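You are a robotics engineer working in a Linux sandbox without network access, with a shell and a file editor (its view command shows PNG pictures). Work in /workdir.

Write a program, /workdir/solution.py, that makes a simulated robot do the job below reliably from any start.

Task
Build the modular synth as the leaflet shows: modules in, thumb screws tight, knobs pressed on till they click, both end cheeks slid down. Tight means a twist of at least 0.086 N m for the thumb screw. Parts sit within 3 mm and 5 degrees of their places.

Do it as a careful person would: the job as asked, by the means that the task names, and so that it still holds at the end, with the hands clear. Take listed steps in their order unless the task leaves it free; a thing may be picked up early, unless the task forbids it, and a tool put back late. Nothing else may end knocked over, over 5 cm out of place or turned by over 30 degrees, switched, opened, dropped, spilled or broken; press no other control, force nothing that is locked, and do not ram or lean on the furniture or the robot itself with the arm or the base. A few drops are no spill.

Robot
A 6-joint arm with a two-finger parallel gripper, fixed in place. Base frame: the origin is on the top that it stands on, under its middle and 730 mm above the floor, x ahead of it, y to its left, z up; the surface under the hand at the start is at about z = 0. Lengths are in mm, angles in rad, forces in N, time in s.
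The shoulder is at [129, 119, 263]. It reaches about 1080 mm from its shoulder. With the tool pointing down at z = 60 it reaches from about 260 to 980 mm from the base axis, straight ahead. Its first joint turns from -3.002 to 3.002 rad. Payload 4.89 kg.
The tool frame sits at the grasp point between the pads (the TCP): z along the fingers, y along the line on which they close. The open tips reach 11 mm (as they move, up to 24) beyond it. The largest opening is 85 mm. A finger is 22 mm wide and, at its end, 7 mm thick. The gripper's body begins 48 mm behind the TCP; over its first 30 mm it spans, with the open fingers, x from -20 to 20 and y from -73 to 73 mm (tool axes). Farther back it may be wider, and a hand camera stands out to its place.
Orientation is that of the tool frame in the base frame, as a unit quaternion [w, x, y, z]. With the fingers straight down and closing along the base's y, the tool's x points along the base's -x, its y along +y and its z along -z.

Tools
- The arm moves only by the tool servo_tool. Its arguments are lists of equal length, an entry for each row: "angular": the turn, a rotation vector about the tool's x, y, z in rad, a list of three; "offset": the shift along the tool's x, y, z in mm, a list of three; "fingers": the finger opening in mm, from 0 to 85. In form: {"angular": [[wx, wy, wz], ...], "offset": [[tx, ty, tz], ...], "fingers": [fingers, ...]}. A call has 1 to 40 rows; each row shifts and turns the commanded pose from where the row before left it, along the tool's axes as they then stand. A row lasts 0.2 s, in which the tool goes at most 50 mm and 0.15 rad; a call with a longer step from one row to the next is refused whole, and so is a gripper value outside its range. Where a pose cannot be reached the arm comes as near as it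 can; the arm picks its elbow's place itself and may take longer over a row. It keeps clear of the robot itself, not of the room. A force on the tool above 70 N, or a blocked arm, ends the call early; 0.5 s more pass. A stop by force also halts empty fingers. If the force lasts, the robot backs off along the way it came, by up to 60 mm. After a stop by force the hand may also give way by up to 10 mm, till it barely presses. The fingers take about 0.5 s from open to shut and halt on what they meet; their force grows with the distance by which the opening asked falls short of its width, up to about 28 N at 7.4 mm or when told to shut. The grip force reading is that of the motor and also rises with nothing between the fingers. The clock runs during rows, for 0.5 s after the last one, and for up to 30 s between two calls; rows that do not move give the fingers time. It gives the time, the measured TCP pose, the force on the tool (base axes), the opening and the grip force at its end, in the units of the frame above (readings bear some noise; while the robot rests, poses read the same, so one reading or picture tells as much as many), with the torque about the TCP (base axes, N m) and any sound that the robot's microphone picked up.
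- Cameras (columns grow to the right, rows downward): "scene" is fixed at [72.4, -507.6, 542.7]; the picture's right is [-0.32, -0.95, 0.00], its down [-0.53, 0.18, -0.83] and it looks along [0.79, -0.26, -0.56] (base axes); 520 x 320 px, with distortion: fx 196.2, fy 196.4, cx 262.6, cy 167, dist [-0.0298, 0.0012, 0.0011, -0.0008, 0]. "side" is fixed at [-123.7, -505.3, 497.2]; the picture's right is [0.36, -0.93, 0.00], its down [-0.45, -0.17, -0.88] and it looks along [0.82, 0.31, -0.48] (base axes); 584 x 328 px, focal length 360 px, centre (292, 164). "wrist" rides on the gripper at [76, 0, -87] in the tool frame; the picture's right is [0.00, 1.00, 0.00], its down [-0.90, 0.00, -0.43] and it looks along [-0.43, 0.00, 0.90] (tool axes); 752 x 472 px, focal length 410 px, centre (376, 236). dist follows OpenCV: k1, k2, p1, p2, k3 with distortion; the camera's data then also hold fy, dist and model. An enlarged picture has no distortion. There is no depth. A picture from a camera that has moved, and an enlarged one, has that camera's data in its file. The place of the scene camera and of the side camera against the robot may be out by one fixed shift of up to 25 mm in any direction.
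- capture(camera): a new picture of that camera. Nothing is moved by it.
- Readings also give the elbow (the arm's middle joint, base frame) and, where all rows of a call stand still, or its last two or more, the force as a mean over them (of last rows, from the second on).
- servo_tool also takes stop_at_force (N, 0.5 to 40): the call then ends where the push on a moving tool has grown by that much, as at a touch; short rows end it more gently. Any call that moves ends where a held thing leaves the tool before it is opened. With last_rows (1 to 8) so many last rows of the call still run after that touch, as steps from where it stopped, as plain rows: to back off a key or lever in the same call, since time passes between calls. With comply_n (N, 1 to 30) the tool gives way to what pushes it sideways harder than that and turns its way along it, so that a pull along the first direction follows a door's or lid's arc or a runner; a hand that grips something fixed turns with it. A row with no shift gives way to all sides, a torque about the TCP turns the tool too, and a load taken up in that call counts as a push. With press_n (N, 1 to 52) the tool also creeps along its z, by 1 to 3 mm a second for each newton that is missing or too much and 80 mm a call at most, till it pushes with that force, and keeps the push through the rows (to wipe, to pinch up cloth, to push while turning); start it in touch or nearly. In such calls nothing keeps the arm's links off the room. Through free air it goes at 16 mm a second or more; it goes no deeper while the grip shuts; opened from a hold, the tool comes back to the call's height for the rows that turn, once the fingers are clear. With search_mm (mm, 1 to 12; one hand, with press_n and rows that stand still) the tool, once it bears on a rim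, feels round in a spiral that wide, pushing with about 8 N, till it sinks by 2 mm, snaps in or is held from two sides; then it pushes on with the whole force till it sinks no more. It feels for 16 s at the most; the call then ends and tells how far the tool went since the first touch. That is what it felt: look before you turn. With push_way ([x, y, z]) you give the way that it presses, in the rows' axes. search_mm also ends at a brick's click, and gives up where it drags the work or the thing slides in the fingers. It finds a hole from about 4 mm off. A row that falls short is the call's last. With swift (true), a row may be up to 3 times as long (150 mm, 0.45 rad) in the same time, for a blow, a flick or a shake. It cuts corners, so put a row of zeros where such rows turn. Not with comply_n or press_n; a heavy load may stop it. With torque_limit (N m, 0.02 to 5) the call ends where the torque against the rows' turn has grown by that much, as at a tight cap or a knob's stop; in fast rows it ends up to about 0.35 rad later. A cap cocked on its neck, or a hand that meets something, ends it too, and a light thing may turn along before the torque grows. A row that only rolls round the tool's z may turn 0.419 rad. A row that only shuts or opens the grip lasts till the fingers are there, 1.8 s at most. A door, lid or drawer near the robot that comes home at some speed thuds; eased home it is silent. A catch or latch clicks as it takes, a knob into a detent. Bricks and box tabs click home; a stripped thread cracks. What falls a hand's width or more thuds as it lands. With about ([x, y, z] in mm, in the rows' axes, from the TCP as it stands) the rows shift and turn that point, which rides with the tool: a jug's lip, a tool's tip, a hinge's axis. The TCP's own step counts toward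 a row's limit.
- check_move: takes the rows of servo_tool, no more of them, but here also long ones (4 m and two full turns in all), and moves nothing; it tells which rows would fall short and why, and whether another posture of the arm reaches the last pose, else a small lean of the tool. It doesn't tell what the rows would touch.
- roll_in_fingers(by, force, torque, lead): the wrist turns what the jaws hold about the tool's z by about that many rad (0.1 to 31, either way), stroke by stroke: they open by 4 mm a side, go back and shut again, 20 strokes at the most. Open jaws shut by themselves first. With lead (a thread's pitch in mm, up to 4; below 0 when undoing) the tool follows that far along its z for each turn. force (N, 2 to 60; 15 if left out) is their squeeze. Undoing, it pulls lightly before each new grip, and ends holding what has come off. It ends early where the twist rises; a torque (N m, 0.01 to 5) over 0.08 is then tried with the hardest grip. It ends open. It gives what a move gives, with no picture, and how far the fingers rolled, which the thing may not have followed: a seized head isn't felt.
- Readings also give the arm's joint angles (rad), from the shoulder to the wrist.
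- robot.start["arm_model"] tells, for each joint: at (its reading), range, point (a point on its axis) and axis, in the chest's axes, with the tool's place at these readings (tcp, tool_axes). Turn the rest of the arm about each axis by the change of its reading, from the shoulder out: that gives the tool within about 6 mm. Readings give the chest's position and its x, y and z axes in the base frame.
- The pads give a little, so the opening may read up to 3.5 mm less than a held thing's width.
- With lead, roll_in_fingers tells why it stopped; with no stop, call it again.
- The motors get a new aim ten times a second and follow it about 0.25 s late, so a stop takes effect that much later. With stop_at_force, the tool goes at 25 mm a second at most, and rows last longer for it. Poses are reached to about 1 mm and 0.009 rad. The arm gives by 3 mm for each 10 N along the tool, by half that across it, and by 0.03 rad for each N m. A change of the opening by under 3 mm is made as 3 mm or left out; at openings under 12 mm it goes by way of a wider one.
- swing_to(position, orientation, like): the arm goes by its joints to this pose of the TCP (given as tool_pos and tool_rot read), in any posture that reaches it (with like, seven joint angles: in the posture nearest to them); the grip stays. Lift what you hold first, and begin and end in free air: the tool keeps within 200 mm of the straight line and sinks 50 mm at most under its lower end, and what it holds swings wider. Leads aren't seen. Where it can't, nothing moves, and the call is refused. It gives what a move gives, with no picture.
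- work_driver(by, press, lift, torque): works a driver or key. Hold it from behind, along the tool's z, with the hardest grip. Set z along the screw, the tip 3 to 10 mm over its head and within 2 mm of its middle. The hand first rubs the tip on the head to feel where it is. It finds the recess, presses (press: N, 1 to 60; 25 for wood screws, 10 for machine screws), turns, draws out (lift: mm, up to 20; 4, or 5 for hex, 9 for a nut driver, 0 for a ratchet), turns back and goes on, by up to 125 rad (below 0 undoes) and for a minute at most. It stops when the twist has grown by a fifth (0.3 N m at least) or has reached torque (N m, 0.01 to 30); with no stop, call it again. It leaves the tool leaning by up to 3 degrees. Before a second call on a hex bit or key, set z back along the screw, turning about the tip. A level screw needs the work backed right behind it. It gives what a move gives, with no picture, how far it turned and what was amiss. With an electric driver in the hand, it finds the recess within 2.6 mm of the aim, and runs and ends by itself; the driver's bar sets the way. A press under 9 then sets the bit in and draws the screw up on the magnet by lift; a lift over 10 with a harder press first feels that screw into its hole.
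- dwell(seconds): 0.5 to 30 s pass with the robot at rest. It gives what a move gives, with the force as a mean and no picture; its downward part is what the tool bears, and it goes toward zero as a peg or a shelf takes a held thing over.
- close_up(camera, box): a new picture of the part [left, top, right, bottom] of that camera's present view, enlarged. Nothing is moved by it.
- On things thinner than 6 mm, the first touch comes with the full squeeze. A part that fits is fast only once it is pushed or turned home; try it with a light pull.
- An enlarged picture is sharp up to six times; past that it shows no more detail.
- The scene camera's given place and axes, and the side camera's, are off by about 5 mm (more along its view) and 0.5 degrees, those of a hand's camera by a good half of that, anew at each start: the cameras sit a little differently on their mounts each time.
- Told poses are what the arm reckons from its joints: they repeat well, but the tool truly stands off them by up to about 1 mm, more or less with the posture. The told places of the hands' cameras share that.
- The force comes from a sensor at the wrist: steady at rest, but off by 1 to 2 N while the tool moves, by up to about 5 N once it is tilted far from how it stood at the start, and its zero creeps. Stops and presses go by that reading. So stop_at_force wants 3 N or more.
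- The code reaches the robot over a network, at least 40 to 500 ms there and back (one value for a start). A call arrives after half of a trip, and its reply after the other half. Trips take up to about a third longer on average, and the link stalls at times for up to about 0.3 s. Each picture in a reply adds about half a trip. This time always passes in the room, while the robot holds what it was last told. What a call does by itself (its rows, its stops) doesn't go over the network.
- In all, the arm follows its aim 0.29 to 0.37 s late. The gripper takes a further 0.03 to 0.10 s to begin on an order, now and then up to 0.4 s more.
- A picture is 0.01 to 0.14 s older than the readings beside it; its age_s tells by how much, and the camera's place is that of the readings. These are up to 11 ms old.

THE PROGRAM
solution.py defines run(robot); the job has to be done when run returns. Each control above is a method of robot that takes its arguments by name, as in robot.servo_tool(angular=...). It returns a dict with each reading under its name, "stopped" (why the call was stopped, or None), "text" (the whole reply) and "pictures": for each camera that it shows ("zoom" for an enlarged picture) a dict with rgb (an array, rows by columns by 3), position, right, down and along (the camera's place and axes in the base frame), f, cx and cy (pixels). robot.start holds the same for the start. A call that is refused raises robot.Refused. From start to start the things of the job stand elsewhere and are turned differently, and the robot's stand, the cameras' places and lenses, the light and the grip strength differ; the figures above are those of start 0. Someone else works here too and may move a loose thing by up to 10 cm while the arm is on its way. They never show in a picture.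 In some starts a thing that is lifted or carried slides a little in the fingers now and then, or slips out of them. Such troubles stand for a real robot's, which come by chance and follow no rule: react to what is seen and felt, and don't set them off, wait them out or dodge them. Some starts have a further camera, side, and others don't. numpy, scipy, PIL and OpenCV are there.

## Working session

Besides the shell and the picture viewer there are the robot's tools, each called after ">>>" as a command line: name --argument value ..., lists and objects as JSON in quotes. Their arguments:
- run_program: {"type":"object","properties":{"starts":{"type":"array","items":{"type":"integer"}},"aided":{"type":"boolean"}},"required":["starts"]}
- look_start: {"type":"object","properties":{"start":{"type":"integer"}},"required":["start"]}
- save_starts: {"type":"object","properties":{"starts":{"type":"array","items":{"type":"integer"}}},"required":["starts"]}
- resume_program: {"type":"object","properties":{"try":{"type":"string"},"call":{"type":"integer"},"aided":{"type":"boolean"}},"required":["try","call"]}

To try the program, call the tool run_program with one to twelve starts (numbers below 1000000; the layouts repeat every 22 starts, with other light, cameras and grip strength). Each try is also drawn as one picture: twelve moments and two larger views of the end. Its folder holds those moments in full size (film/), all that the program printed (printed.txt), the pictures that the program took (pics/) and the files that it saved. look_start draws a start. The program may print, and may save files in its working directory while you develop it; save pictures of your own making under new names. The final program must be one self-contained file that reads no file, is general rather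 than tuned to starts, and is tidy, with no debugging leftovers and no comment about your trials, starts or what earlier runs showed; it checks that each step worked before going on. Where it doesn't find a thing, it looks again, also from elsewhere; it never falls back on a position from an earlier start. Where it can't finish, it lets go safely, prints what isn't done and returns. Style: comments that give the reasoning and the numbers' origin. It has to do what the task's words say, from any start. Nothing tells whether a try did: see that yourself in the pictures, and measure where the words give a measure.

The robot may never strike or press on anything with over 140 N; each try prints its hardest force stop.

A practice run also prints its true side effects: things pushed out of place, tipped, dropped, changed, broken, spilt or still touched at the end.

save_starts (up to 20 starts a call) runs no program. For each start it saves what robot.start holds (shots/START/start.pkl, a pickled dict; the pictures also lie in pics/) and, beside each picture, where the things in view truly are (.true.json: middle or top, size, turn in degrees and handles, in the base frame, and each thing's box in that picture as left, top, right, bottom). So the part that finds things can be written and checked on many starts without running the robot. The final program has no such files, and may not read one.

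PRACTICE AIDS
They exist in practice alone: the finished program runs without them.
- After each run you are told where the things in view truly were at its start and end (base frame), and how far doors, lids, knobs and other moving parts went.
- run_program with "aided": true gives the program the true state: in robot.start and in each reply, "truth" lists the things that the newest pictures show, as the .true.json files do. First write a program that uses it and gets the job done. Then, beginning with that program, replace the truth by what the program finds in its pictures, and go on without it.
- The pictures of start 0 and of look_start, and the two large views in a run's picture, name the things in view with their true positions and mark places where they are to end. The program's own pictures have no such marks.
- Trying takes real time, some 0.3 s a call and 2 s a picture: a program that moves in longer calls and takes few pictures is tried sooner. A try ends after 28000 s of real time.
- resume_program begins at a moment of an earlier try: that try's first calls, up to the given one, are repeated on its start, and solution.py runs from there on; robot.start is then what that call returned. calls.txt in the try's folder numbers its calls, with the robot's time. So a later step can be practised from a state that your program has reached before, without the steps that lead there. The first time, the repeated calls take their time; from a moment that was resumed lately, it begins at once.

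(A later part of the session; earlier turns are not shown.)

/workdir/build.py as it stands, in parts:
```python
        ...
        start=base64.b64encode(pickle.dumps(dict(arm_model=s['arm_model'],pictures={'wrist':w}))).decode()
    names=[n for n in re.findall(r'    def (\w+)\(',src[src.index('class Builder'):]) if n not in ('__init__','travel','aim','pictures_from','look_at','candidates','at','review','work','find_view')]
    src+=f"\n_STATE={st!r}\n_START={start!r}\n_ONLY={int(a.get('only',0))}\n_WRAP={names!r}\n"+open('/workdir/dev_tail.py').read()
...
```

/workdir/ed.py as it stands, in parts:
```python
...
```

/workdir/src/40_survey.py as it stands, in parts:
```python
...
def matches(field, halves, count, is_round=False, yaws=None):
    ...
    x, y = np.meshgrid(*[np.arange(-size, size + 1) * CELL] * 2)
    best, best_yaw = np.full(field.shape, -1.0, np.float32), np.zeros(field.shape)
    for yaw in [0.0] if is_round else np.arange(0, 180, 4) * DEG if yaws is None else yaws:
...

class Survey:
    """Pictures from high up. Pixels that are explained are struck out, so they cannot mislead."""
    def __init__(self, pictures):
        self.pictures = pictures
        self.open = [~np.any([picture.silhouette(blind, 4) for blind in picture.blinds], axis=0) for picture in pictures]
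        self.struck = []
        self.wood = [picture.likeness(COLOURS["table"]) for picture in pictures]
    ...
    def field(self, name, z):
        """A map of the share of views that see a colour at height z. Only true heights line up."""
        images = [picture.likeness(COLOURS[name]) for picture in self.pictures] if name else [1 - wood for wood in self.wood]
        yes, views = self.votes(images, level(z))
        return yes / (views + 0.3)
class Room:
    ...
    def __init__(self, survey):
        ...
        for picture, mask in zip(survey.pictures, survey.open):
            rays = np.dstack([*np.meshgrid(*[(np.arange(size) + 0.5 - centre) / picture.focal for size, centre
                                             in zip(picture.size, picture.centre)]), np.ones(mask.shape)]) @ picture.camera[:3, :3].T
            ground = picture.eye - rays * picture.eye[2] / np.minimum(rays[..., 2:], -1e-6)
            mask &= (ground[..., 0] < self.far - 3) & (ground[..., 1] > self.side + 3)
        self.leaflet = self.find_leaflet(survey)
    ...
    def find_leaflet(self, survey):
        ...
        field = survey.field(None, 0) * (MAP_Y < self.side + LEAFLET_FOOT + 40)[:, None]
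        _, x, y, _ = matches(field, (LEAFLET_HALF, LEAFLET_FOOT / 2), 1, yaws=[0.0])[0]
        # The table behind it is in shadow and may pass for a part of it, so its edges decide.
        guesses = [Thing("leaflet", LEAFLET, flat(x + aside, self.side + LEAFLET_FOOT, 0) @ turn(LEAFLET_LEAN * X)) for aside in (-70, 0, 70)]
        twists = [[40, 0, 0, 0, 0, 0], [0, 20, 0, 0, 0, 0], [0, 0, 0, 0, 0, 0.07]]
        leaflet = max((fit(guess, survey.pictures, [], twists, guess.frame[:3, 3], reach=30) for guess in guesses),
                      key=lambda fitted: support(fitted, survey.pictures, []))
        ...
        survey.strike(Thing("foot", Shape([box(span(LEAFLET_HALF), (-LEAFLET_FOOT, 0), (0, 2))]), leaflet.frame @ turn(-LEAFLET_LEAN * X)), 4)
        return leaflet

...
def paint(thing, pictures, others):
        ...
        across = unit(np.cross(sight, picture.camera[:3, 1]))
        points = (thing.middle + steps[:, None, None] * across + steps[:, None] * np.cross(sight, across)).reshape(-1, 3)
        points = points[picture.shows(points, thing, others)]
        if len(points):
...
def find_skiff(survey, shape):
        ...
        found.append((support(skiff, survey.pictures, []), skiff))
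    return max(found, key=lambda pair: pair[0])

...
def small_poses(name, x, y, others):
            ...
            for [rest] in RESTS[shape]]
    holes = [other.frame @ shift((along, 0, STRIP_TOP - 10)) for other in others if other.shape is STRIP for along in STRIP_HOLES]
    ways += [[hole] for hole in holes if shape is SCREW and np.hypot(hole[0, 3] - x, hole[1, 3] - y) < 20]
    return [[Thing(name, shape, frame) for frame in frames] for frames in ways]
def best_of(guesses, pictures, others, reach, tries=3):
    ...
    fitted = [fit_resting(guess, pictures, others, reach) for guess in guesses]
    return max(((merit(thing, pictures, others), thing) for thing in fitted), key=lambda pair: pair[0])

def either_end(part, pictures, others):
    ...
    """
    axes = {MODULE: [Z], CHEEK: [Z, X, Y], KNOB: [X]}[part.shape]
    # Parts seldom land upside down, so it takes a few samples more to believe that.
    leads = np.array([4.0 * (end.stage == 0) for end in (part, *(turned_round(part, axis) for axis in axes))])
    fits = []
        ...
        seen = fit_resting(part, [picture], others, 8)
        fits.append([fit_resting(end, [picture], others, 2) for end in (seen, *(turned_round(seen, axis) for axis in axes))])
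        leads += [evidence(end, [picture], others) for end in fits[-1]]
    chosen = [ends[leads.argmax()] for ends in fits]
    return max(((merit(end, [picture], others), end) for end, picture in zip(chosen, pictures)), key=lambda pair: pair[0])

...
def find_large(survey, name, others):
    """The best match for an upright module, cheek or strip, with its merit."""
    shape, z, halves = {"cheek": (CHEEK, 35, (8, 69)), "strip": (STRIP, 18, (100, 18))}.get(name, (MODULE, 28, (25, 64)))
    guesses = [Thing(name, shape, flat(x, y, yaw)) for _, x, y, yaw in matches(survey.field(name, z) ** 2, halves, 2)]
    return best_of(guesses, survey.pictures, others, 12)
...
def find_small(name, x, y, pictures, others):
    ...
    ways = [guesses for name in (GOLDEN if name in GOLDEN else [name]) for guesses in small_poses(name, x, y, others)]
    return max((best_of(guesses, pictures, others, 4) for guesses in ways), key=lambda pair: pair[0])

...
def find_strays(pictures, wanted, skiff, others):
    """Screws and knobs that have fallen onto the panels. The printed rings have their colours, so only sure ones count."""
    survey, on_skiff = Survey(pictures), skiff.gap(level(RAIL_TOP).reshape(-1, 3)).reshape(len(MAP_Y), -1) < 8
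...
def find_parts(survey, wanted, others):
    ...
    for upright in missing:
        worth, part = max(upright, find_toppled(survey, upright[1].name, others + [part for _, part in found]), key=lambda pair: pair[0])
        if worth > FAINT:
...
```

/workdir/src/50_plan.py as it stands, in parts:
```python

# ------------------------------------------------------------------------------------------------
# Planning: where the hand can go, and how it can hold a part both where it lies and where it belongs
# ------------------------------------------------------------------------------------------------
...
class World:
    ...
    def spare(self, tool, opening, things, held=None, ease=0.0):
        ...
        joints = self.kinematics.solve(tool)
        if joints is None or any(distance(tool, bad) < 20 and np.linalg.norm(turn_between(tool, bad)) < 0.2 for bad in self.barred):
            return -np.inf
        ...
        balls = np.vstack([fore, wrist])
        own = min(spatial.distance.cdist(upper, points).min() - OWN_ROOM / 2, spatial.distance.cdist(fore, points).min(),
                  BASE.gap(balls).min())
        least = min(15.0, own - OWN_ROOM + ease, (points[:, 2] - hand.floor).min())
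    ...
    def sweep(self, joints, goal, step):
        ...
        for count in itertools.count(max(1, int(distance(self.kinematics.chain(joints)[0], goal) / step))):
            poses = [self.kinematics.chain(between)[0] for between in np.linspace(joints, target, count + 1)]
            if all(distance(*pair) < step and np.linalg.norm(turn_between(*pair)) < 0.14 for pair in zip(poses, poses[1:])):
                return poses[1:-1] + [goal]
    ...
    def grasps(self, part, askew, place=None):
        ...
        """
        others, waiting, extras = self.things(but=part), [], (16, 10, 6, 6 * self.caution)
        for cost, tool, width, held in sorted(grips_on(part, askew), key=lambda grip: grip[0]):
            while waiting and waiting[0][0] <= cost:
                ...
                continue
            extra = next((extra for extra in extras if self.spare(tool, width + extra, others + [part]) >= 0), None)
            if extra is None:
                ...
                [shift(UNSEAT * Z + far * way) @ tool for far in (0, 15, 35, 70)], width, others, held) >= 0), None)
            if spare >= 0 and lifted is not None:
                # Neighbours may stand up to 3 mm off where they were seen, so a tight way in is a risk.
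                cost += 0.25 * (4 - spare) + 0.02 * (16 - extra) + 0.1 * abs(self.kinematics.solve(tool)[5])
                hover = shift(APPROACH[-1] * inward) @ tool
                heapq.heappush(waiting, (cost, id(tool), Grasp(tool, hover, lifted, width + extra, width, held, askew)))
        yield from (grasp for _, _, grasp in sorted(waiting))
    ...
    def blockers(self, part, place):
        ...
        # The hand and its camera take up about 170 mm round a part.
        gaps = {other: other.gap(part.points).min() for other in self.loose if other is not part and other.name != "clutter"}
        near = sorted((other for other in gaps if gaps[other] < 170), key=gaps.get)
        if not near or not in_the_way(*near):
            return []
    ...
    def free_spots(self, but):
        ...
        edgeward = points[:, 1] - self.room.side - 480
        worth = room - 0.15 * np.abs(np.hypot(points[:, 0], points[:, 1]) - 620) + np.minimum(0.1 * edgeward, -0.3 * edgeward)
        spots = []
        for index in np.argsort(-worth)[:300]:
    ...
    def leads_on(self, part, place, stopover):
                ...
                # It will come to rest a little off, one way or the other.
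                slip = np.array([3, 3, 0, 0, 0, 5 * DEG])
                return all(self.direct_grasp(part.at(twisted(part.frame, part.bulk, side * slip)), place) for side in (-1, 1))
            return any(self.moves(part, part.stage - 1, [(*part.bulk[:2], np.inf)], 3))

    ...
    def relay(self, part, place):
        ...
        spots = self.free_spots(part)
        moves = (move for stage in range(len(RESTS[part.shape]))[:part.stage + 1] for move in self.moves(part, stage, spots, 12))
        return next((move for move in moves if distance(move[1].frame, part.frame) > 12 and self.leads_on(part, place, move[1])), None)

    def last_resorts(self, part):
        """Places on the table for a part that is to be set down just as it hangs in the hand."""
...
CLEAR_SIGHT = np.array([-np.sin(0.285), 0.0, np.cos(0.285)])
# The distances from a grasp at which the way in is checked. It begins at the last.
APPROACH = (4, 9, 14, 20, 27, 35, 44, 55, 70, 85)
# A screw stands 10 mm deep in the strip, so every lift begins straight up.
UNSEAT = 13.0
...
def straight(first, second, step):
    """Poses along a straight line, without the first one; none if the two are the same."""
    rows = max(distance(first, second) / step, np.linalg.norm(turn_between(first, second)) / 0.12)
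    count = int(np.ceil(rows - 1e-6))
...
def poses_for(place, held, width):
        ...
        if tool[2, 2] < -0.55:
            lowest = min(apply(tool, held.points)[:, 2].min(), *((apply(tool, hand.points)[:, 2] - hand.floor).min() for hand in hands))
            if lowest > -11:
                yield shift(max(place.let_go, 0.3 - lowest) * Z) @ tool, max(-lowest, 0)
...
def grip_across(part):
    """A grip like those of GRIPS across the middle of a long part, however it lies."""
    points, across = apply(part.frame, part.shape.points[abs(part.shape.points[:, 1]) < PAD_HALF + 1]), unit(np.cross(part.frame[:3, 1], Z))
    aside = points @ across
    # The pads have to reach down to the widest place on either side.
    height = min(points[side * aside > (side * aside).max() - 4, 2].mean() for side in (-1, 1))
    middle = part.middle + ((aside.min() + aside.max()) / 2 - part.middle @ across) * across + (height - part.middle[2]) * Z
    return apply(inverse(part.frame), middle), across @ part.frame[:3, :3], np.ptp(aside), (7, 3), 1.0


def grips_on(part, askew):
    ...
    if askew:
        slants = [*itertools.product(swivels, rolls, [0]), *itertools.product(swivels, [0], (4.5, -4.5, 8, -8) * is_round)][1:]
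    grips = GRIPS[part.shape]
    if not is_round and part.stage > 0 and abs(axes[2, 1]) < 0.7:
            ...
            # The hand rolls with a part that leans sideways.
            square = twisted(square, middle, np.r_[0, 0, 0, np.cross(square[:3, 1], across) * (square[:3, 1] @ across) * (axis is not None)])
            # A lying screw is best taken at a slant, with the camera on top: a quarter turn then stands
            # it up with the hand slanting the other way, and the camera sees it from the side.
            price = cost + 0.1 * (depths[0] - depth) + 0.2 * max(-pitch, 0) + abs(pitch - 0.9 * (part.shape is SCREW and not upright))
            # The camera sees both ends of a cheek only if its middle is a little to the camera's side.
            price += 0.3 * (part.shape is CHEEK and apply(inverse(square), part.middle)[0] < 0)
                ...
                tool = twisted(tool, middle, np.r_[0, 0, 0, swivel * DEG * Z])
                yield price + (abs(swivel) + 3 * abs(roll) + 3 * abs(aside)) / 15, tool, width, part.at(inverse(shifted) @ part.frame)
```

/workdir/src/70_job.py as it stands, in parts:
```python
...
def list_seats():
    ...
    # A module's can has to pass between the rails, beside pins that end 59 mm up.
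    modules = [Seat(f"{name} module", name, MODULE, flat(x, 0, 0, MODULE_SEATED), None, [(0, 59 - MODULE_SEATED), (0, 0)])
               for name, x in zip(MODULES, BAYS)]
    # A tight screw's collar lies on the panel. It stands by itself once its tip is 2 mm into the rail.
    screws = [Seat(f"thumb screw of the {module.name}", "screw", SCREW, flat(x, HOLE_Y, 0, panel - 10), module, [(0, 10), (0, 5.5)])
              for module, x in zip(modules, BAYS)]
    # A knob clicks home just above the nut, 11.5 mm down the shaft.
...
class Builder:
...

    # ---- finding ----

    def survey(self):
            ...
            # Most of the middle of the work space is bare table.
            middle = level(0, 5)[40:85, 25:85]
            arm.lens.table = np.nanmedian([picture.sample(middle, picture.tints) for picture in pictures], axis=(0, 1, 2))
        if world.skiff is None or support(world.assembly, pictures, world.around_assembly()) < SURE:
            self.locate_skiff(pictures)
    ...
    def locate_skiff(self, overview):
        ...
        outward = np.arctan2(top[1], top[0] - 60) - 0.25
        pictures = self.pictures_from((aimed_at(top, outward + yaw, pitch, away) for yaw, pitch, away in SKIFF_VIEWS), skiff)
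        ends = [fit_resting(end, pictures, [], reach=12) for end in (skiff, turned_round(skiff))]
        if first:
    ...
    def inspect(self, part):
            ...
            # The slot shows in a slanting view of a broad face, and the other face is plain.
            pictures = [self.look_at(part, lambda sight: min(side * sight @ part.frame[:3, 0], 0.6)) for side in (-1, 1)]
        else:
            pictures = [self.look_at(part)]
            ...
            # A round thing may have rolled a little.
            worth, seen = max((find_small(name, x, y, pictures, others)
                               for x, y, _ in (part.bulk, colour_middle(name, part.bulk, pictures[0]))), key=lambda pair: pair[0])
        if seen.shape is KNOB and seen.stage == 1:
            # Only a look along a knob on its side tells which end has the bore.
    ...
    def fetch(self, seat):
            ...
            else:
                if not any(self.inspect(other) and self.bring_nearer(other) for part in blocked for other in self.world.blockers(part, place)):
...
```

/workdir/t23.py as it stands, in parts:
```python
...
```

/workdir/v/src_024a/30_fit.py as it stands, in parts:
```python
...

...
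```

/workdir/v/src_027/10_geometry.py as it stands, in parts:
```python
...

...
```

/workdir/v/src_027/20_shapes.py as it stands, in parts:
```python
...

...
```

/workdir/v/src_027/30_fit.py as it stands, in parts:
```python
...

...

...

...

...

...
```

```bash
cd /workdir; cp -r src v/src_028; cat > /tmp/e.py <<'E'
from ed import *
import re,glob
sub(G,'''def downward(''','''def angle_between(first, second):
    return np.linalg.norm(turn_between(first, second))


def downward(''')
sub(G,'''# ------------------------------------------------------------------------------------------------
# Poses''','''def best(pairs):
    """Of pairs of a rating and something, the one that is rated highest."""
    return max(pairs, key=lambda pair: pair[0])


# ------------------------------------------------------------------------------------------------
# Poses''')
sub(SH,'''for z in (0.3, PANEL_TOP - PANEL_THICK)] + [oblong(span(5.7), span(10.7), 47.2)]
''','''for z in (0.3, PANEL_TOP - PANEL_THICK)]
    + [oblong(span(5.7), span(10.7), 47.2)]
''')
sub(SH,'''(0, LEAFLET_LENGTH)), box(span(LEAFLET_HALF - 20)''','''(0, LEAFLET_LENGTH)),
     box(span(LEAFLET_HALF - 20)''')
sub(FI,'''            self.places = self.steps + step * (after - before) / np.where(is_peak, 4 * plain - 2 * (before + after), np.inf)
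''','''            bend = np.where(is_peak, 4 * plain - 2 * (before + after), np.inf)
            self.places = self.steps + step * (after - before) / bend
''')
sub(FI,'''        best = np.arange(len(weights)), weights.argmax(axis=1)
        return self.places[best], weights[best]''','''        chosen = np.arange(len(weights)), weights.argmax(axis=1)
        return self.places[chosen], weights[chosen]''')
sub(FI,'''    x, y, z, *abouts = twists_along(pose(np.c_[ahead, closing, np.cross(ahead, closing)]), (1.2, 1.0, 1.0), (0.006, 0.02, 0.006))
''','''    axes = pose(np.c_[ahead, closing, np.cross(ahead, closing)])
    x, y, z, *abouts = twists_along(axes, (1.2, 1.0, 1.0), (0.006, 0.02, 0.006))
''')
cut(FI,'    swung = [fit(','    return slid if','''    swung = [thing.at(twisted(thing.frame, pads, turns * step)) for turns in range(-2, 3)]
    stayed = rated(thing)
    slid = best(rated(fit(guess, [picture], [], [x, 7 * z, step, y / 2], pads)) for guess in swung)
''')
sub(FI,'''    def sample(self, points, image=None):''','''    def ground(self):
        """For each pixel, the point of the table's plane that it shows."""
        columns, rows = ((np.arange(size) + 0.5 - centre) / self.focal for size, centre in zip(self.size, self.centre))
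        rays = np.dstack([*np.meshgrid(columns, rows), np.ones(self.size[::-1])]) @ self.camera[:3, :3].T
        return self.eye - rays * self.eye[2] / np.minimum(rays[..., 2:], -1e-6)

    def sample(self, points, image=None):''')
cut(SU,'            rays = np.dstack(','            mask &= (ground','''            ground = picture.ground()
''')
cut(SU,'    best, best_yaw = np.full','class Survey','''    scores, turns = np.full(field.shape, -1.0, np.float32), np.zeros(field.shape)
    for yaw in [0.0] if is_round else np.arange(0, 180, 4) * DEG if yaws is None else yaws:
        along, across = x * np.cos(yaw) + y * np.sin(yaw), y * np.cos(yaw) - x * np.sin(yaw)
        beyond = np.hypot(x, y) - halves[0] if is_round else np.maximum(abs(along) - halves[0], abs(across) - halves[1])
        inside, around = beyond < 0, (beyond > 3) & (beyond < 11)
        score = cv2.filter2D(field, -1, inside / inside.sum() - around / around.sum(), borderType=cv2.BORDER_CONSTANT)
        turns[score > scores] = yaw
        scores = np.maximum(scores, score)
    found = []
    for _ in range(count):
        row, column = np.unravel_index(scores.argmax(), scores.shape)
        found.append((scores[row, column], MAP_X[column], MAP_Y[row], turns[row, column]))
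        cv2.circle(scores, (column, row), int(max(0.7 * max(halves), 18) / CELL), -1, -1)
    return found


''')
sub(SU,'''for blind in picture.blinds], axis=0) for picture in pictures]''','''for blind in picture.blinds], axis=0)
                     for picture in pictures]''')
sub(SU,'''        """A map of the share of views that see a colour at height z. Only true heights line up."""
        images = [picture.likeness(COLOURS[name]) for picture in self.pictures] if name else [1 - wood for wood in self.wood]
''','''        """A map of the share of views that see a colour (None: any but wood) at height z. Only true heights line up."""
        images = [picture.likeness(COLOURS[name]) if name else 1 - wood
                  for picture, wood in zip(self.pictures, self.wood)]
''')
cut(SU,'        guesses = [Thing("leaflet"','        twists = [[40','''        frames = [flat(x + aside, self.side + LEAFLET_FOOT, 0) @ turn(LEAFLET_LEAN * X) for aside in (-70, 0, 70)]
''')
cut(SU,'        leaflet = max((fit(guess','        return leaflet','''        fits = [fit(Thing("leaflet", LEAFLET, frame), survey.pictures, [], twists, frame[:3, 3], 30) for frame in frames]
        leaflet = max(fits, key=lambda fitted: support(fitted, survey.pictures, []))
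        foot = Shape([box(span(LEAFLET_HALF), (-LEAFLET_FOOT, 0), (0, 2))])
        survey.strike(leaflet, 4)
        survey.strike(Thing("foot", foot, leaflet.frame @ turn(-LEAFLET_LEAN * X)), 4)
''')
sub(SU,'''        points = (thing.middle + steps[:, None, None] * across + steps[:, None] * np.cross(sight, across)).reshape(-1, 3)
''','''        grid = steps[:, None, None] * across + steps[:, None] * np.cross(sight, across)
        points = thing.middle + grid.reshape(-1, 3)
''')
sub(SU,'''for other in others if other.shape is STRIP for along in STRIP_HOLES]''','''
             for other in others if other.shape is STRIP for along in STRIP_HOLES]''')
sub(SU,'STRIP_TOP - 10)) \n','STRIP_TOP - 10))\n')
sub(SU,'''        fits.append([fit_resting(end, [picture], others, 2) for end in (seen, *(turned_round(seen, axis) for axis in axes))])
''','''        fits.append([fit_resting(end, [picture], others, 2) for end in ends_of(seen)])
''')
sub(SU,'''    axes = {MODULE: [Z], CHEEK: [Z, X, Y], KNOB: [X]}[part.shape]
''','''    def ends_of(thing):
        return [thing] + [turned_round(thing, axis) for axis in {MODULE: [Z], CHEEK: [Z, X, Y], KNOB: [X]}[thing.shape]]

''')
sub(SU,'for end in (part, *(turned_round(part, axis) for axis in axes))])','for end in ends_of(part)])')
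sub(SU,'''    shape, z, halves = {"cheek": (CHEEK, 35, (8, 69)), "strip": (STRIP, 18, (100, 18))}.get(name, (MODULE, 28, (25, 64)))
''','''    patches = {"cheek": (CHEEK, 35, (8, 69)), "strip": (STRIP, STRIP_TOP, (100, 18))}
    shape, z, halves = patches.get(name, (MODULE, PANEL_TOP, (25, 64)))
''')
sub(SU,'''    """Screws and knobs that have fallen onto the panels. The printed rings have their colours, so only sure ones count."""''','''    """Screws and knobs that have fallen onto the panels. Printed rings share their colours, so only sure ones count."""''')
sub(SU,'''        worth, part = max(upright, find_toppled(survey, upright[1].name, others + [part for _, part in found]), key=lambda pair: pair[0])''','''        worth, part = best([upright, find_toppled(survey, upright[1].name, others + [part for _, part in found])])''')
sub(SU,'return max(found, key=lambda pair: pair[0])','return best(found)',2)
sub(SU,'return max(((merit(thing, pictures, others), thing) for thing in fitted), key=lambda pair: pair[0])','return best((merit(thing, pictures, others), thing) for thing in fitted)')
sub(SU,'return max(((merit(end, [picture], others), end) for end, picture in zip(chosen, pictures)), key=lambda pair: pair[0])','return best((merit(end, [picture], others), end) for end, picture in zip(chosen, pictures))')
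sub(SU,'return max((best_of(guesses, pictures, others, 4) for guesses in ways), key=lambda pair: pair[0])','return best(best_of(guesses, pictures, others, 4) for guesses in ways)')
sub(PL,'np.linalg.norm(turn_between(tool, bad))','angle_between(tool, bad)')
sub(PL,'np.linalg.norm(turn_between(*pair))','angle_between(*pair)')
sub(PL,'np.linalg.norm(turn_between(first, second))','angle_between(first, second)')
sub(PL,'''- OWN_ROOM / 2, spatial.distance.cdist(fore, points).min(),
                  BASE''','''- OWN_ROOM / 2,
                  spatial.distance.cdist(fore, points).min(), BASE''')
cut(PL,"            extra = next((extra for extra in extras","            if spare >= 0 and lifted",'''            extra = next((extra for extra in extras if self.spare(tool, width + extra, everything) >= 0), None)
            if extra is None:
                continue
            back = -tool[:3, 2]
            ways_in = [([shift(far * way) @ tool for far in APPROACH], way) for way in (unit(back + Z), back, Z)]
            spare, inward = best((min(self.spare_along(way_in, width + extra, everything), 4), way) for way_in, way in ways_in)
            lifts = [[shift(UNSEAT * Z + far * way) @ tool for far in (0, 15, 35, 70)] for way in (Z, unit(back + Z), back)]
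            lifted = next((lift[-1] for lift in lifts if self.spare_along(lift, width, others, held) >= 0), None)
''')
sub(PL,'''            ways_in = [([shift(far * way) @ tool for far in APPROACH], way) for way in (unit(back + Z), back, Z)]
            spare, inward = best((min(self.spare_along(way_in, width + extra, everything), 4), way) for way_in, way in ways_in)
            lifts = [[shift(UNSEAT * Z + far * way) @ tool for far in (0, 15, 35, 70)] for way in (Z, unit(back + Z), back)]
''','''            ways = [[shift(far * way) @ tool for far in APPROACH] for way in (unit(back + Z), back, Z)]
            spare, hover = best((min(self.spare_along(way, width + extra, everything), 4), way[-1]) for way in ways)
            lifts = [[shift(UNSEAT * Z + far * way) @ tool for far in LIFT] for way in (Z, unit(back + Z), back)]
''')
sub(PL,'''                hover = shift(APPROACH[-1] * inward) @ tool
''','')
sub(PL,'''        others, waiting, extras = self.things(but=part), [], (16, 10, 6, 6 * self.caution)
''','''        others, waiting = self.things(but=part), []
        everything, extras = others + [part], (16, 10, 6, 6 * self.caution)
''')
sub(PL,'''# The distances from a grasp at which the way in is checked. It begins at the last.
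APPROACH = (4, 9, 14, 20, 27, 35, 44, 55, 70, 85)
''','''# The distances from a grasp at which the way in and the way out are checked. The last ones are their ends.
APPROACH, LIFT = (4, 9, 14, 20, 27, 35, 44, 55, 70, 85), (0, 15, 35, 70)
''')
sub(PL,'''        gaps = {other: other.gap(part.points).min() for other in self.loose if other is not part and other.name != "clutter"}
''','''        gaps = {other: other.gap(part.points).min()
                for other in self.loose if other is not part and other.name != "clutter"}
''')
sub(PL,'''        worth = room - 0.15 * np.abs(np.hypot(points[:, 0], points[:, 1]) - 620) + np.minimum(0.1 * edgeward, -0.3 * edgeward)
''','''        awkward = np.abs(np.hypot(points[:, 0], points[:, 1]) - 620)
        worth = room - 0.15 * awkward + np.minimum(0.1 * edgeward, -0.3 * edgeward)
''')
sub(PL,'''                slip = np.array([3, 3, 0, 0, 0, 5 * DEG])
                return all(self.direct_grasp(part.at(twisted(part.frame, part.bulk, side * slip)), place) for side in (-1, 1))
''','''                misses = np.outer((-1, 1), (3, 3, 0, 0, 0, 5 * DEG))
                return all(self.direct_grasp(part.at(twisted(part.frame, part.bulk, miss)), place) for miss in misses)
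''')
cut(PL,'        moves = (move for stage','    def last_resorts','''        for stage in range(len(RESTS[part.shape]))[:part.stage + 1]:
            for grasp, stopover in self.moves(part, stage, spots, 12):
                if distance(stopover.frame, part.frame) > 12 and self.leads_on(part, place, stopover):
                    return grasp, stopover
        return None

''')
sub(PL,'''            lowest = min(apply(tool, held.points)[:, 2].min(), *((apply''','''            lowest = min(apply(tool, held.points)[:, 2].min(),
                         *((apply''')
sub(PL,'''    points, across = apply(part.frame, part.shape.points[abs(part.shape.points[:, 1]) < PAD_HALF + 1]), unit(np.cross(part.frame[:3, 1], Z))
''','''    points, across = part.points[abs(part.shape.points[:, 1]) < PAD_HALF + 1], unit(np.cross(part.frame[:3, 1], Z))
''')
sub(PL,'''    middle = part.middle + ((aside.min() + aside.max()) / 2 - part.middle @ across) * across + (height - part.middle[2]) * Z
''','''    middle = part.middle + ((aside.min() + aside.max()) / 2 - part.middle @ across) * across
    middle[2] = height
''')
sub(PL,'''rolls, [0]), *itertools.product(swivels''','''rolls, [0]),
                  *itertools.product(swivels''')
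cut(PL,'            square = twisted(square, middle, np.r_[0, 0, 0, np.cross(square','            # A lying screw is best','''            lean = np.cross(square[:3, 1], across) * (square[:3, 1] @ across) * (axis is not None)
            square = twisted(square, middle, np.r_[0, 0, 0, lean])
''')
sub(PL,'''            price = cost + 0.1 * (depths[0] - depth) + 0.2 * max(-pitch, 0) + abs(pitch - 0.9 * (part.shape is SCREW and not upright))
''','''            liked = 0.9 * (part.shape is SCREW and not upright)
            price = cost + 0.1 * (depths[0] - depth) + 0.2 * max(-pitch, 0) + abs(pitch - liked)
''')
sub(PL,'''                yield price + (abs(swivel) + 3 * abs(roll) + 3 * abs(aside)) / 15, tool, width, part.at(inverse(shifted) @ part.frame)''','''                skew = abs(swivel) + 3 * abs(roll) + 3 * abs(aside)
                yield price + skew / 15, tool, width, part.at(inverse(shifted) @ part.frame)''')
sub(AR,'''        self.aimed = self.tool @ shift(np.clip(ahead[:3, 3], -0.6, 0.6)) @ turn(np.clip(turn_between(pose(), ahead), -0.005, 0.005))
''','''        self.aimed = self.tool @ shift(ahead[:3, 3].clip(-0.6, 0.6)) @ turn(turn_between(pose(), ahead).clip(-0.005, 0.005))
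''')
sub(AR,'''        self.aimed = self.tool @ shift(ahead[:3, 3].clip(-0.6, 0.6)) @ turn(turn_between(pose(), ahead).clip(-0.005, 0.005))
''','''        offset, angular = ahead[:3, 3].clip(-0.6, 0.6), turn_between(pose(), ahead).clip(-0.005, 0.005)
        self.aimed = self.tool @ shift(offset) @ turn(angular)
''')
sub(JO,'''MODULE_SEATED), None, [(0, 59 - MODULE_SEATED), (0, 0)])
               for name''','''MODULE_SEATED), None,
                    [(0, 59 - MODULE_SEATED), (0, 0)]) for name''')
sub(JO,'''panel - 10), module, [(0, 10), (0, 5.5)])
              for module''','''panel - 10), module,
                   [(0, 10), (0, 5.5)]) for module''')
sub(JO,'''            middle = level(0, 5)[40:85, 25:85]
            arm.lens.table = np.nanmedian([picture.sample(middle, picture.tints) for picture in pictures], axis=(0, 1, 2))
''','''            tints = [picture.sample(level(0, 5)[40:85, 25:85], picture.tints) for picture in pictures]
            arm.lens.table = np.nanmedian(tints, axis=(0, 1, 2))
''')
sub(JO,'''        pictures = self.pictures_from((aimed_at(top, outward + yaw, pitch, away) for yaw, pitch, away in SKIFF_VIEWS), skiff)
''','''        views = [aimed_at(top, outward + yaw, pitch, away) for yaw, pitch, away in SKIFF_VIEWS]
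        pictures = self.pictures_from(views, skiff)
''')
sub(JO,'''            pictures = [self.look_at(part, lambda sight: min(side * sight @ part.frame[:3, 0], 0.6)) for side in (-1, 1)]
''','''            pictures = self.look_from_both_sides(part, part.frame[:3, 0], 0.6)
''')
sub(JO,'''        across = world.skiff.frame[:3, 1]
        pictures = [self.look_at(world.assembly, lambda sight: min(side * sight @ across, 0.3), 330) for side in (-1, 1)]
''','''        pictures = self.look_from_both_sides(world.assembly, world.skiff.frame[:3, 1], 0.3, 330)
''')
sub(JO,'''    # ---- finding ----
''','''    def look_from_both_sides(self, thing, across, slant, nearest=250):
        return [self.look_at(thing, lambda sight: min(side * sight @ across, slant), nearest) for side in (-1, 1)]

    # ---- finding ----
''')
cut(JO,'            worth, seen = max((find_small','        if seen.shape is KNOB and','''            middles = part.bulk, colour_middle(name, part.bulk, pictures[0])
            worth, seen = best(find_small(name, x, y, pictures, others) for x, y, _ in middles)
''')
sub(JO,'''                if not any(self.inspect(other) and self.bring_nearer(other) for part in blocked for other in self.world.blockers(part, place)):
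''','''                blockers = (other for part in blocked for other in self.world.blockers(part, place))
                if not any(self.inspect(other) and self.bring_nearer(other) for other in blockers):
''')
sub(JO,'''        if arm.along(between(correction @ grasp.hover, tool, 0.5), tool, step=5, touch=TOUCH) and distance(arm.tool, tool) > 2.5:
''','''        touched = arm.along(between(correction @ grasp.hover, tool, 0.5), tool, step=5, touch=TOUCH)
        if touched and distance(arm.tool, tool) > 2.5:
''')
sub(JO,'''f"the fingers closed to {arm.width:.0f} mm on the {part.name}, not to {grasp.width:.0f}")''','''f"the fingers closed to {arm.width:.0f} mm on the {part.name}, not {grasp.width:.0f}")''')
sub(JO,'''        stops = [self.aim(seat, (x + miss[0], miss[1], z)) for x, z in [(outward, meets + 3), *seat.way[:-1], (0, last or -2)]]
''','''        way = [(outward, meets + 3), *seat.way[:-1], (0, last or -2)]
        stops = [self.aim(seat, (x + miss[0], miss[1], z)) for x, z in way]
''')
cut(JO,'        world = self.world\n        poses = [shift(point) @ downward','        if not free:','''        world, things = self.world, self.world.things()
        poses = [shift(point) @ downward(yaw, pitch) @ shift(-tip_depth(opening) * Z)
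                 for pitch in (0, -0.15, -0.3) for yaw in yaws]
        free = [tool for tool in poses
                if world.spare_along([shift(up * Z) @ tool for up in (3, 15, rise)], opening, things) >= 0]
''')
E
./py /tmp/e.py; awk 'length>120 {print FILENAME":"FNR":"$0}' src/*.py | cut -c5-; sed -i "s/'look_at','candidates'/'look_at','look_from_both_sides','candidates'/" build.py; python build.py; ./py t7.py 0 5 9; ./py t29.py 027_start50 | head -1; ./py t31.py 2>&1 | head -4
```

```text
40_survey.py:114:        fits = [fit(Thing("leaflet", LEAFLET, frame), survey.pictures, [], twists, frame[:3, 3], 30) for frame in frames]
0 osc:0 fil:6 env:0 amp:0 scr:54 scr:12e>54 scr:45>54 scr:35>54 red:0 red:6 yel:0 yel:0 blu:6 blu:25a>0(5s) whi:24 whi:0 che:0 che:0 19
5 osc:0 fil:45a>45 env:0 amp:0 scr:54>45 scr:45 scr:24>45 scr:24ae>45 red:0 red:24 yel:0 yel:12 blu:0 blu:0 whi:0 whi:0 che:6 che:0 18
9 osc:0 fil:0 env:45a>0 amp:0 scr:0 scr:35>45 scr:45>45 scr:45>45 red:6 red:6 yel:0 yel:24 blu:6 blu:0 whi:0 whi:6 che:0 che:0 17
027_start50 309 7 [(np.float64(0.49), 'screw', [540.0, -280.0, 62.0]), (np.float64(0.21), 'white knob', [599.0, -340.0, 64.0]), (np.float64(0.19), 'white knob', [565.0, -328.0, 64.0])] 9s
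56 1 front blue knob [ 343.01 -480.7     9.32] 0 FAIL 17s
56 0.4 front blue knob [ 343.01 -480.7     9.32] 2 a>>ok 15s
49 1 thumb screw of the amplifier [ 871.04 -537.86    7.9 ] 0 FAIL 5s
49 0.4 thumb screw of the amplifier [ 871.04 -537.86    7.9 ] 2 a>ok 4sTraceback (most recent call last):
  File "/workdir/t29.py", line 15, in <module>
    print(run,call,len(W.filled),[(round(a,2),p.name,np.round(p.middle).tolist()) for a,p in res[:3]],f'{time.time()-t0:.0f}s',flush=True)
    ~~~~~^^^^^^^^^^^^^^^^^^^^^^^^^^^^^^^^^^^^^^^^^^^^^^^^^^^^^^^^^^^^^^^^^^^^^^^^^^^^^^^^^^^^^^^^^^^^^^^^^^^^^^^^^^^^^^^^^^^^^^^^^^^^^^^^^
BrokenPipeError: [Errno 32] Broken pipe
Exception ignored on flushing sys.stdout:
BrokenPipeError: [Errno 32] Broken pipe
```

```bash
cd /workdir; cat > /tmp/e.py <<'E'
from ed import *
sub(SU,'''        frames = [flat(x + aside, self.side + LEAFLET_FOOT, 0) @ turn(LEAFLET_LEAN * X) for aside in (-70, 0, 70)]
''','''        feet = [flat(x + aside, self.side + LEAFLET_FOOT, 0) @ turn(LEAFLET_LEAN * X) for aside in (-70, 0, 70)]
''')
sub(SU,'fit(Thing("leaflet", LEAFLET, frame), survey.pictures, [], twists, frame[:3, 3], 30) for frame in frames]','fit(Thing("leaflet", LEAFLET, foot), survey.pictures, [], twists, foot[:3, 3], 30) for foot in feet]')
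sub(SU,'''        foot = Shape([box(span(LEAFLET_HALF), (-LEAFLET_FOOT''','''        base = Shape([box(span(LEAFLET_HALF), (-LEAFLET_FOOT''')
sub(SU,'Thing("foot", foot,','Thing("base", base,')
E
./py /tmp/e.py; cat > lint.py <<'E'
import ast,builtins,glob,symtable,re
src=''.join(open(f).read() for f in sorted(glob.glob('/workdir/src/*.py')))
top=symtable.symtable(src,'s','exec'); G={s.get_name() for s in top.get_symbols() if s.is_assigned() or s.is_imported() or s.is_namespace()}
def walk(t):
    for s in t.get_symbols():
        n=s.get_name()
        if s.is_global() and s.is_referenced() and n not in G and not hasattr(builtins,n): print('undefined',n,t.get_name())
        if t.get_type()=='function' and s.is_local() and n in G and not t.get_name().startswith('<'): print('shadow',n,t.get_name())
    for c in t.get_children(): walk(c)
walk(top)
tree=ast.parse(src)
for f in ast.walk(tree):
    if isinstance(f,ast.FunctionDef):
        st={n.id for n in ast.walk(f) if isinstance(n,ast.Name) and isinstance(n.ctx,ast.Store)}|{a.arg for a in f.args.args}; ld={n.id for n in ast.walk(f) if isinstance(n,ast.Name) and isinstance(n.ctx,ast.Load)}
        if st-ld-{'_','self'}: print('unused in',f.name,st-ld-{'_','self'})
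for n in G|{f.name for f in ast.walk(tree) if isinstance(f,ast.FunctionDef)}:
    if len(re.findall(r'\b'+n+r'\b',src))<2: print('never used',n)
print(max(map(len,src.splitlines())),len(src.splitlines()))
E
./py lint.py; cat > t34.py <<'E'
# whole survey offline on the first pictures of a run
from t16 import *
from rs import restore
for run in sys.argv[1:]:
    R,P=next(surveys(run)); W=restore(sorted(glob.glob(R.d+'/state_*'))[1]).world; t0=time.time()
    S=Survey(P); room=Room(S); S.strike(W.skiff); strip,parts=find_parts(S,[s.name for s in list_seats()],[room.leaflet,W.skiff]); room.note_clutter(S)
    print(run,room.leaflet.frame[:2,3],W.room.leaflet.frame[:2,3],len(parts),collections.Counter(p.name[:3] for p in parts).most_common(),f'{time.time()-t0:.0f}s')
    for w,r,th,P,O in itertools.islice(R.events(who=['either']),2): print(round(r,2),round(either_end(th,P,O)[0],2))
    for w,r,th,P,O in itertools.islice(R.events(who=['held']),2): print(round(r,2),round(fit_held(th,P[0],apply(P[0].tool,15*Z))[0],2))
E
./py t34.py 027_start53
```

```text
shadow x flat
shadow y flat
shadow z flat
shadow angle heading
shadow radius solve
shadow radius rod
shadow x rod
shadow y rod
shadow z oblong
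shadow radius circle
shadow z circle
shadow x circle
shadow y circle
shadow angles circle
shadow radius outline
shadow side outline
shadow x outline
shadow y outline
shadow x skiff_with
shadow x resting
shadow y resting
shadow side __init__
shadow x fit_held
shadow y fit_held
shadow z fit_held
shadow z level
shadow x matches
shadow y matches
shadow z field
shadow x find_leaflet
shadow y find_leaflet
shadow z note_clutter
shadow x find_skiff
shadow y find_skiff
shadow x hole_depth
shadow x floor_at
shadow y floor_at
shadow top genexpr
shadow x small_poses
shadow y small_poses
shadow z find_large
shadow x find_large
shadow y find_large
shadow x find_toppled
shadow y find_toppled
shadow x find_small
shadow y find_small
shadow x genexpr
shadow y genexpr
shadow between sweep
shadow angle stopovers
shadow x stopovers
shadow y stopovers
shadow x last_resorts
shadow y last_resorts
shadow side genexpr
shadow x tool
shadow y tool
shadow z tool
shadow side genexpr
shadow x list_seats
shadow y list_seats
shadow side list_seats
shadow side look_from_both_sides
shadow x survey
shadow y survey
shadow top locate_skiff
shadow x genexpr
shadow y genexpr
shadow x lower
shadow z lower
shadow top press
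unused in strike {'mask'}
unused in __init__ {'mask'}
unused in find_leaflet {'y'}
never used run
120 2098
027_start53 [ 561.52 -445.37] [ 561.51 -445.36] 20 [('scr', 4), ('whi', 4), ('yel', 2), ('red', 2), ('blu', 2), ('che', 2), ('osc', 1), ('env', 1), ('amp', 1), ('fil', 1)] 21s
0.76 0.76
0.65 0.65
0.86 0.86
0.87 0.87
```

```bash
cd /workdir; cat > /tmp/e.py <<'E'
from ed import *
sub(PL,'poses = [self.kinematics.chain(between)[0] for between in np.linspace','poses = [self.kinematics.chain(angles)[0] for angles in np.linspace')
sub(SU,'        _, x, y, _ = matches(field, (LEAFLET_HALF','        _, x, _, _ = matches(field, (LEAFLET_HALF')
E
./py /tmp/e.py; python build.py; cp -r src v/src_029
```

```text
(no output)
```

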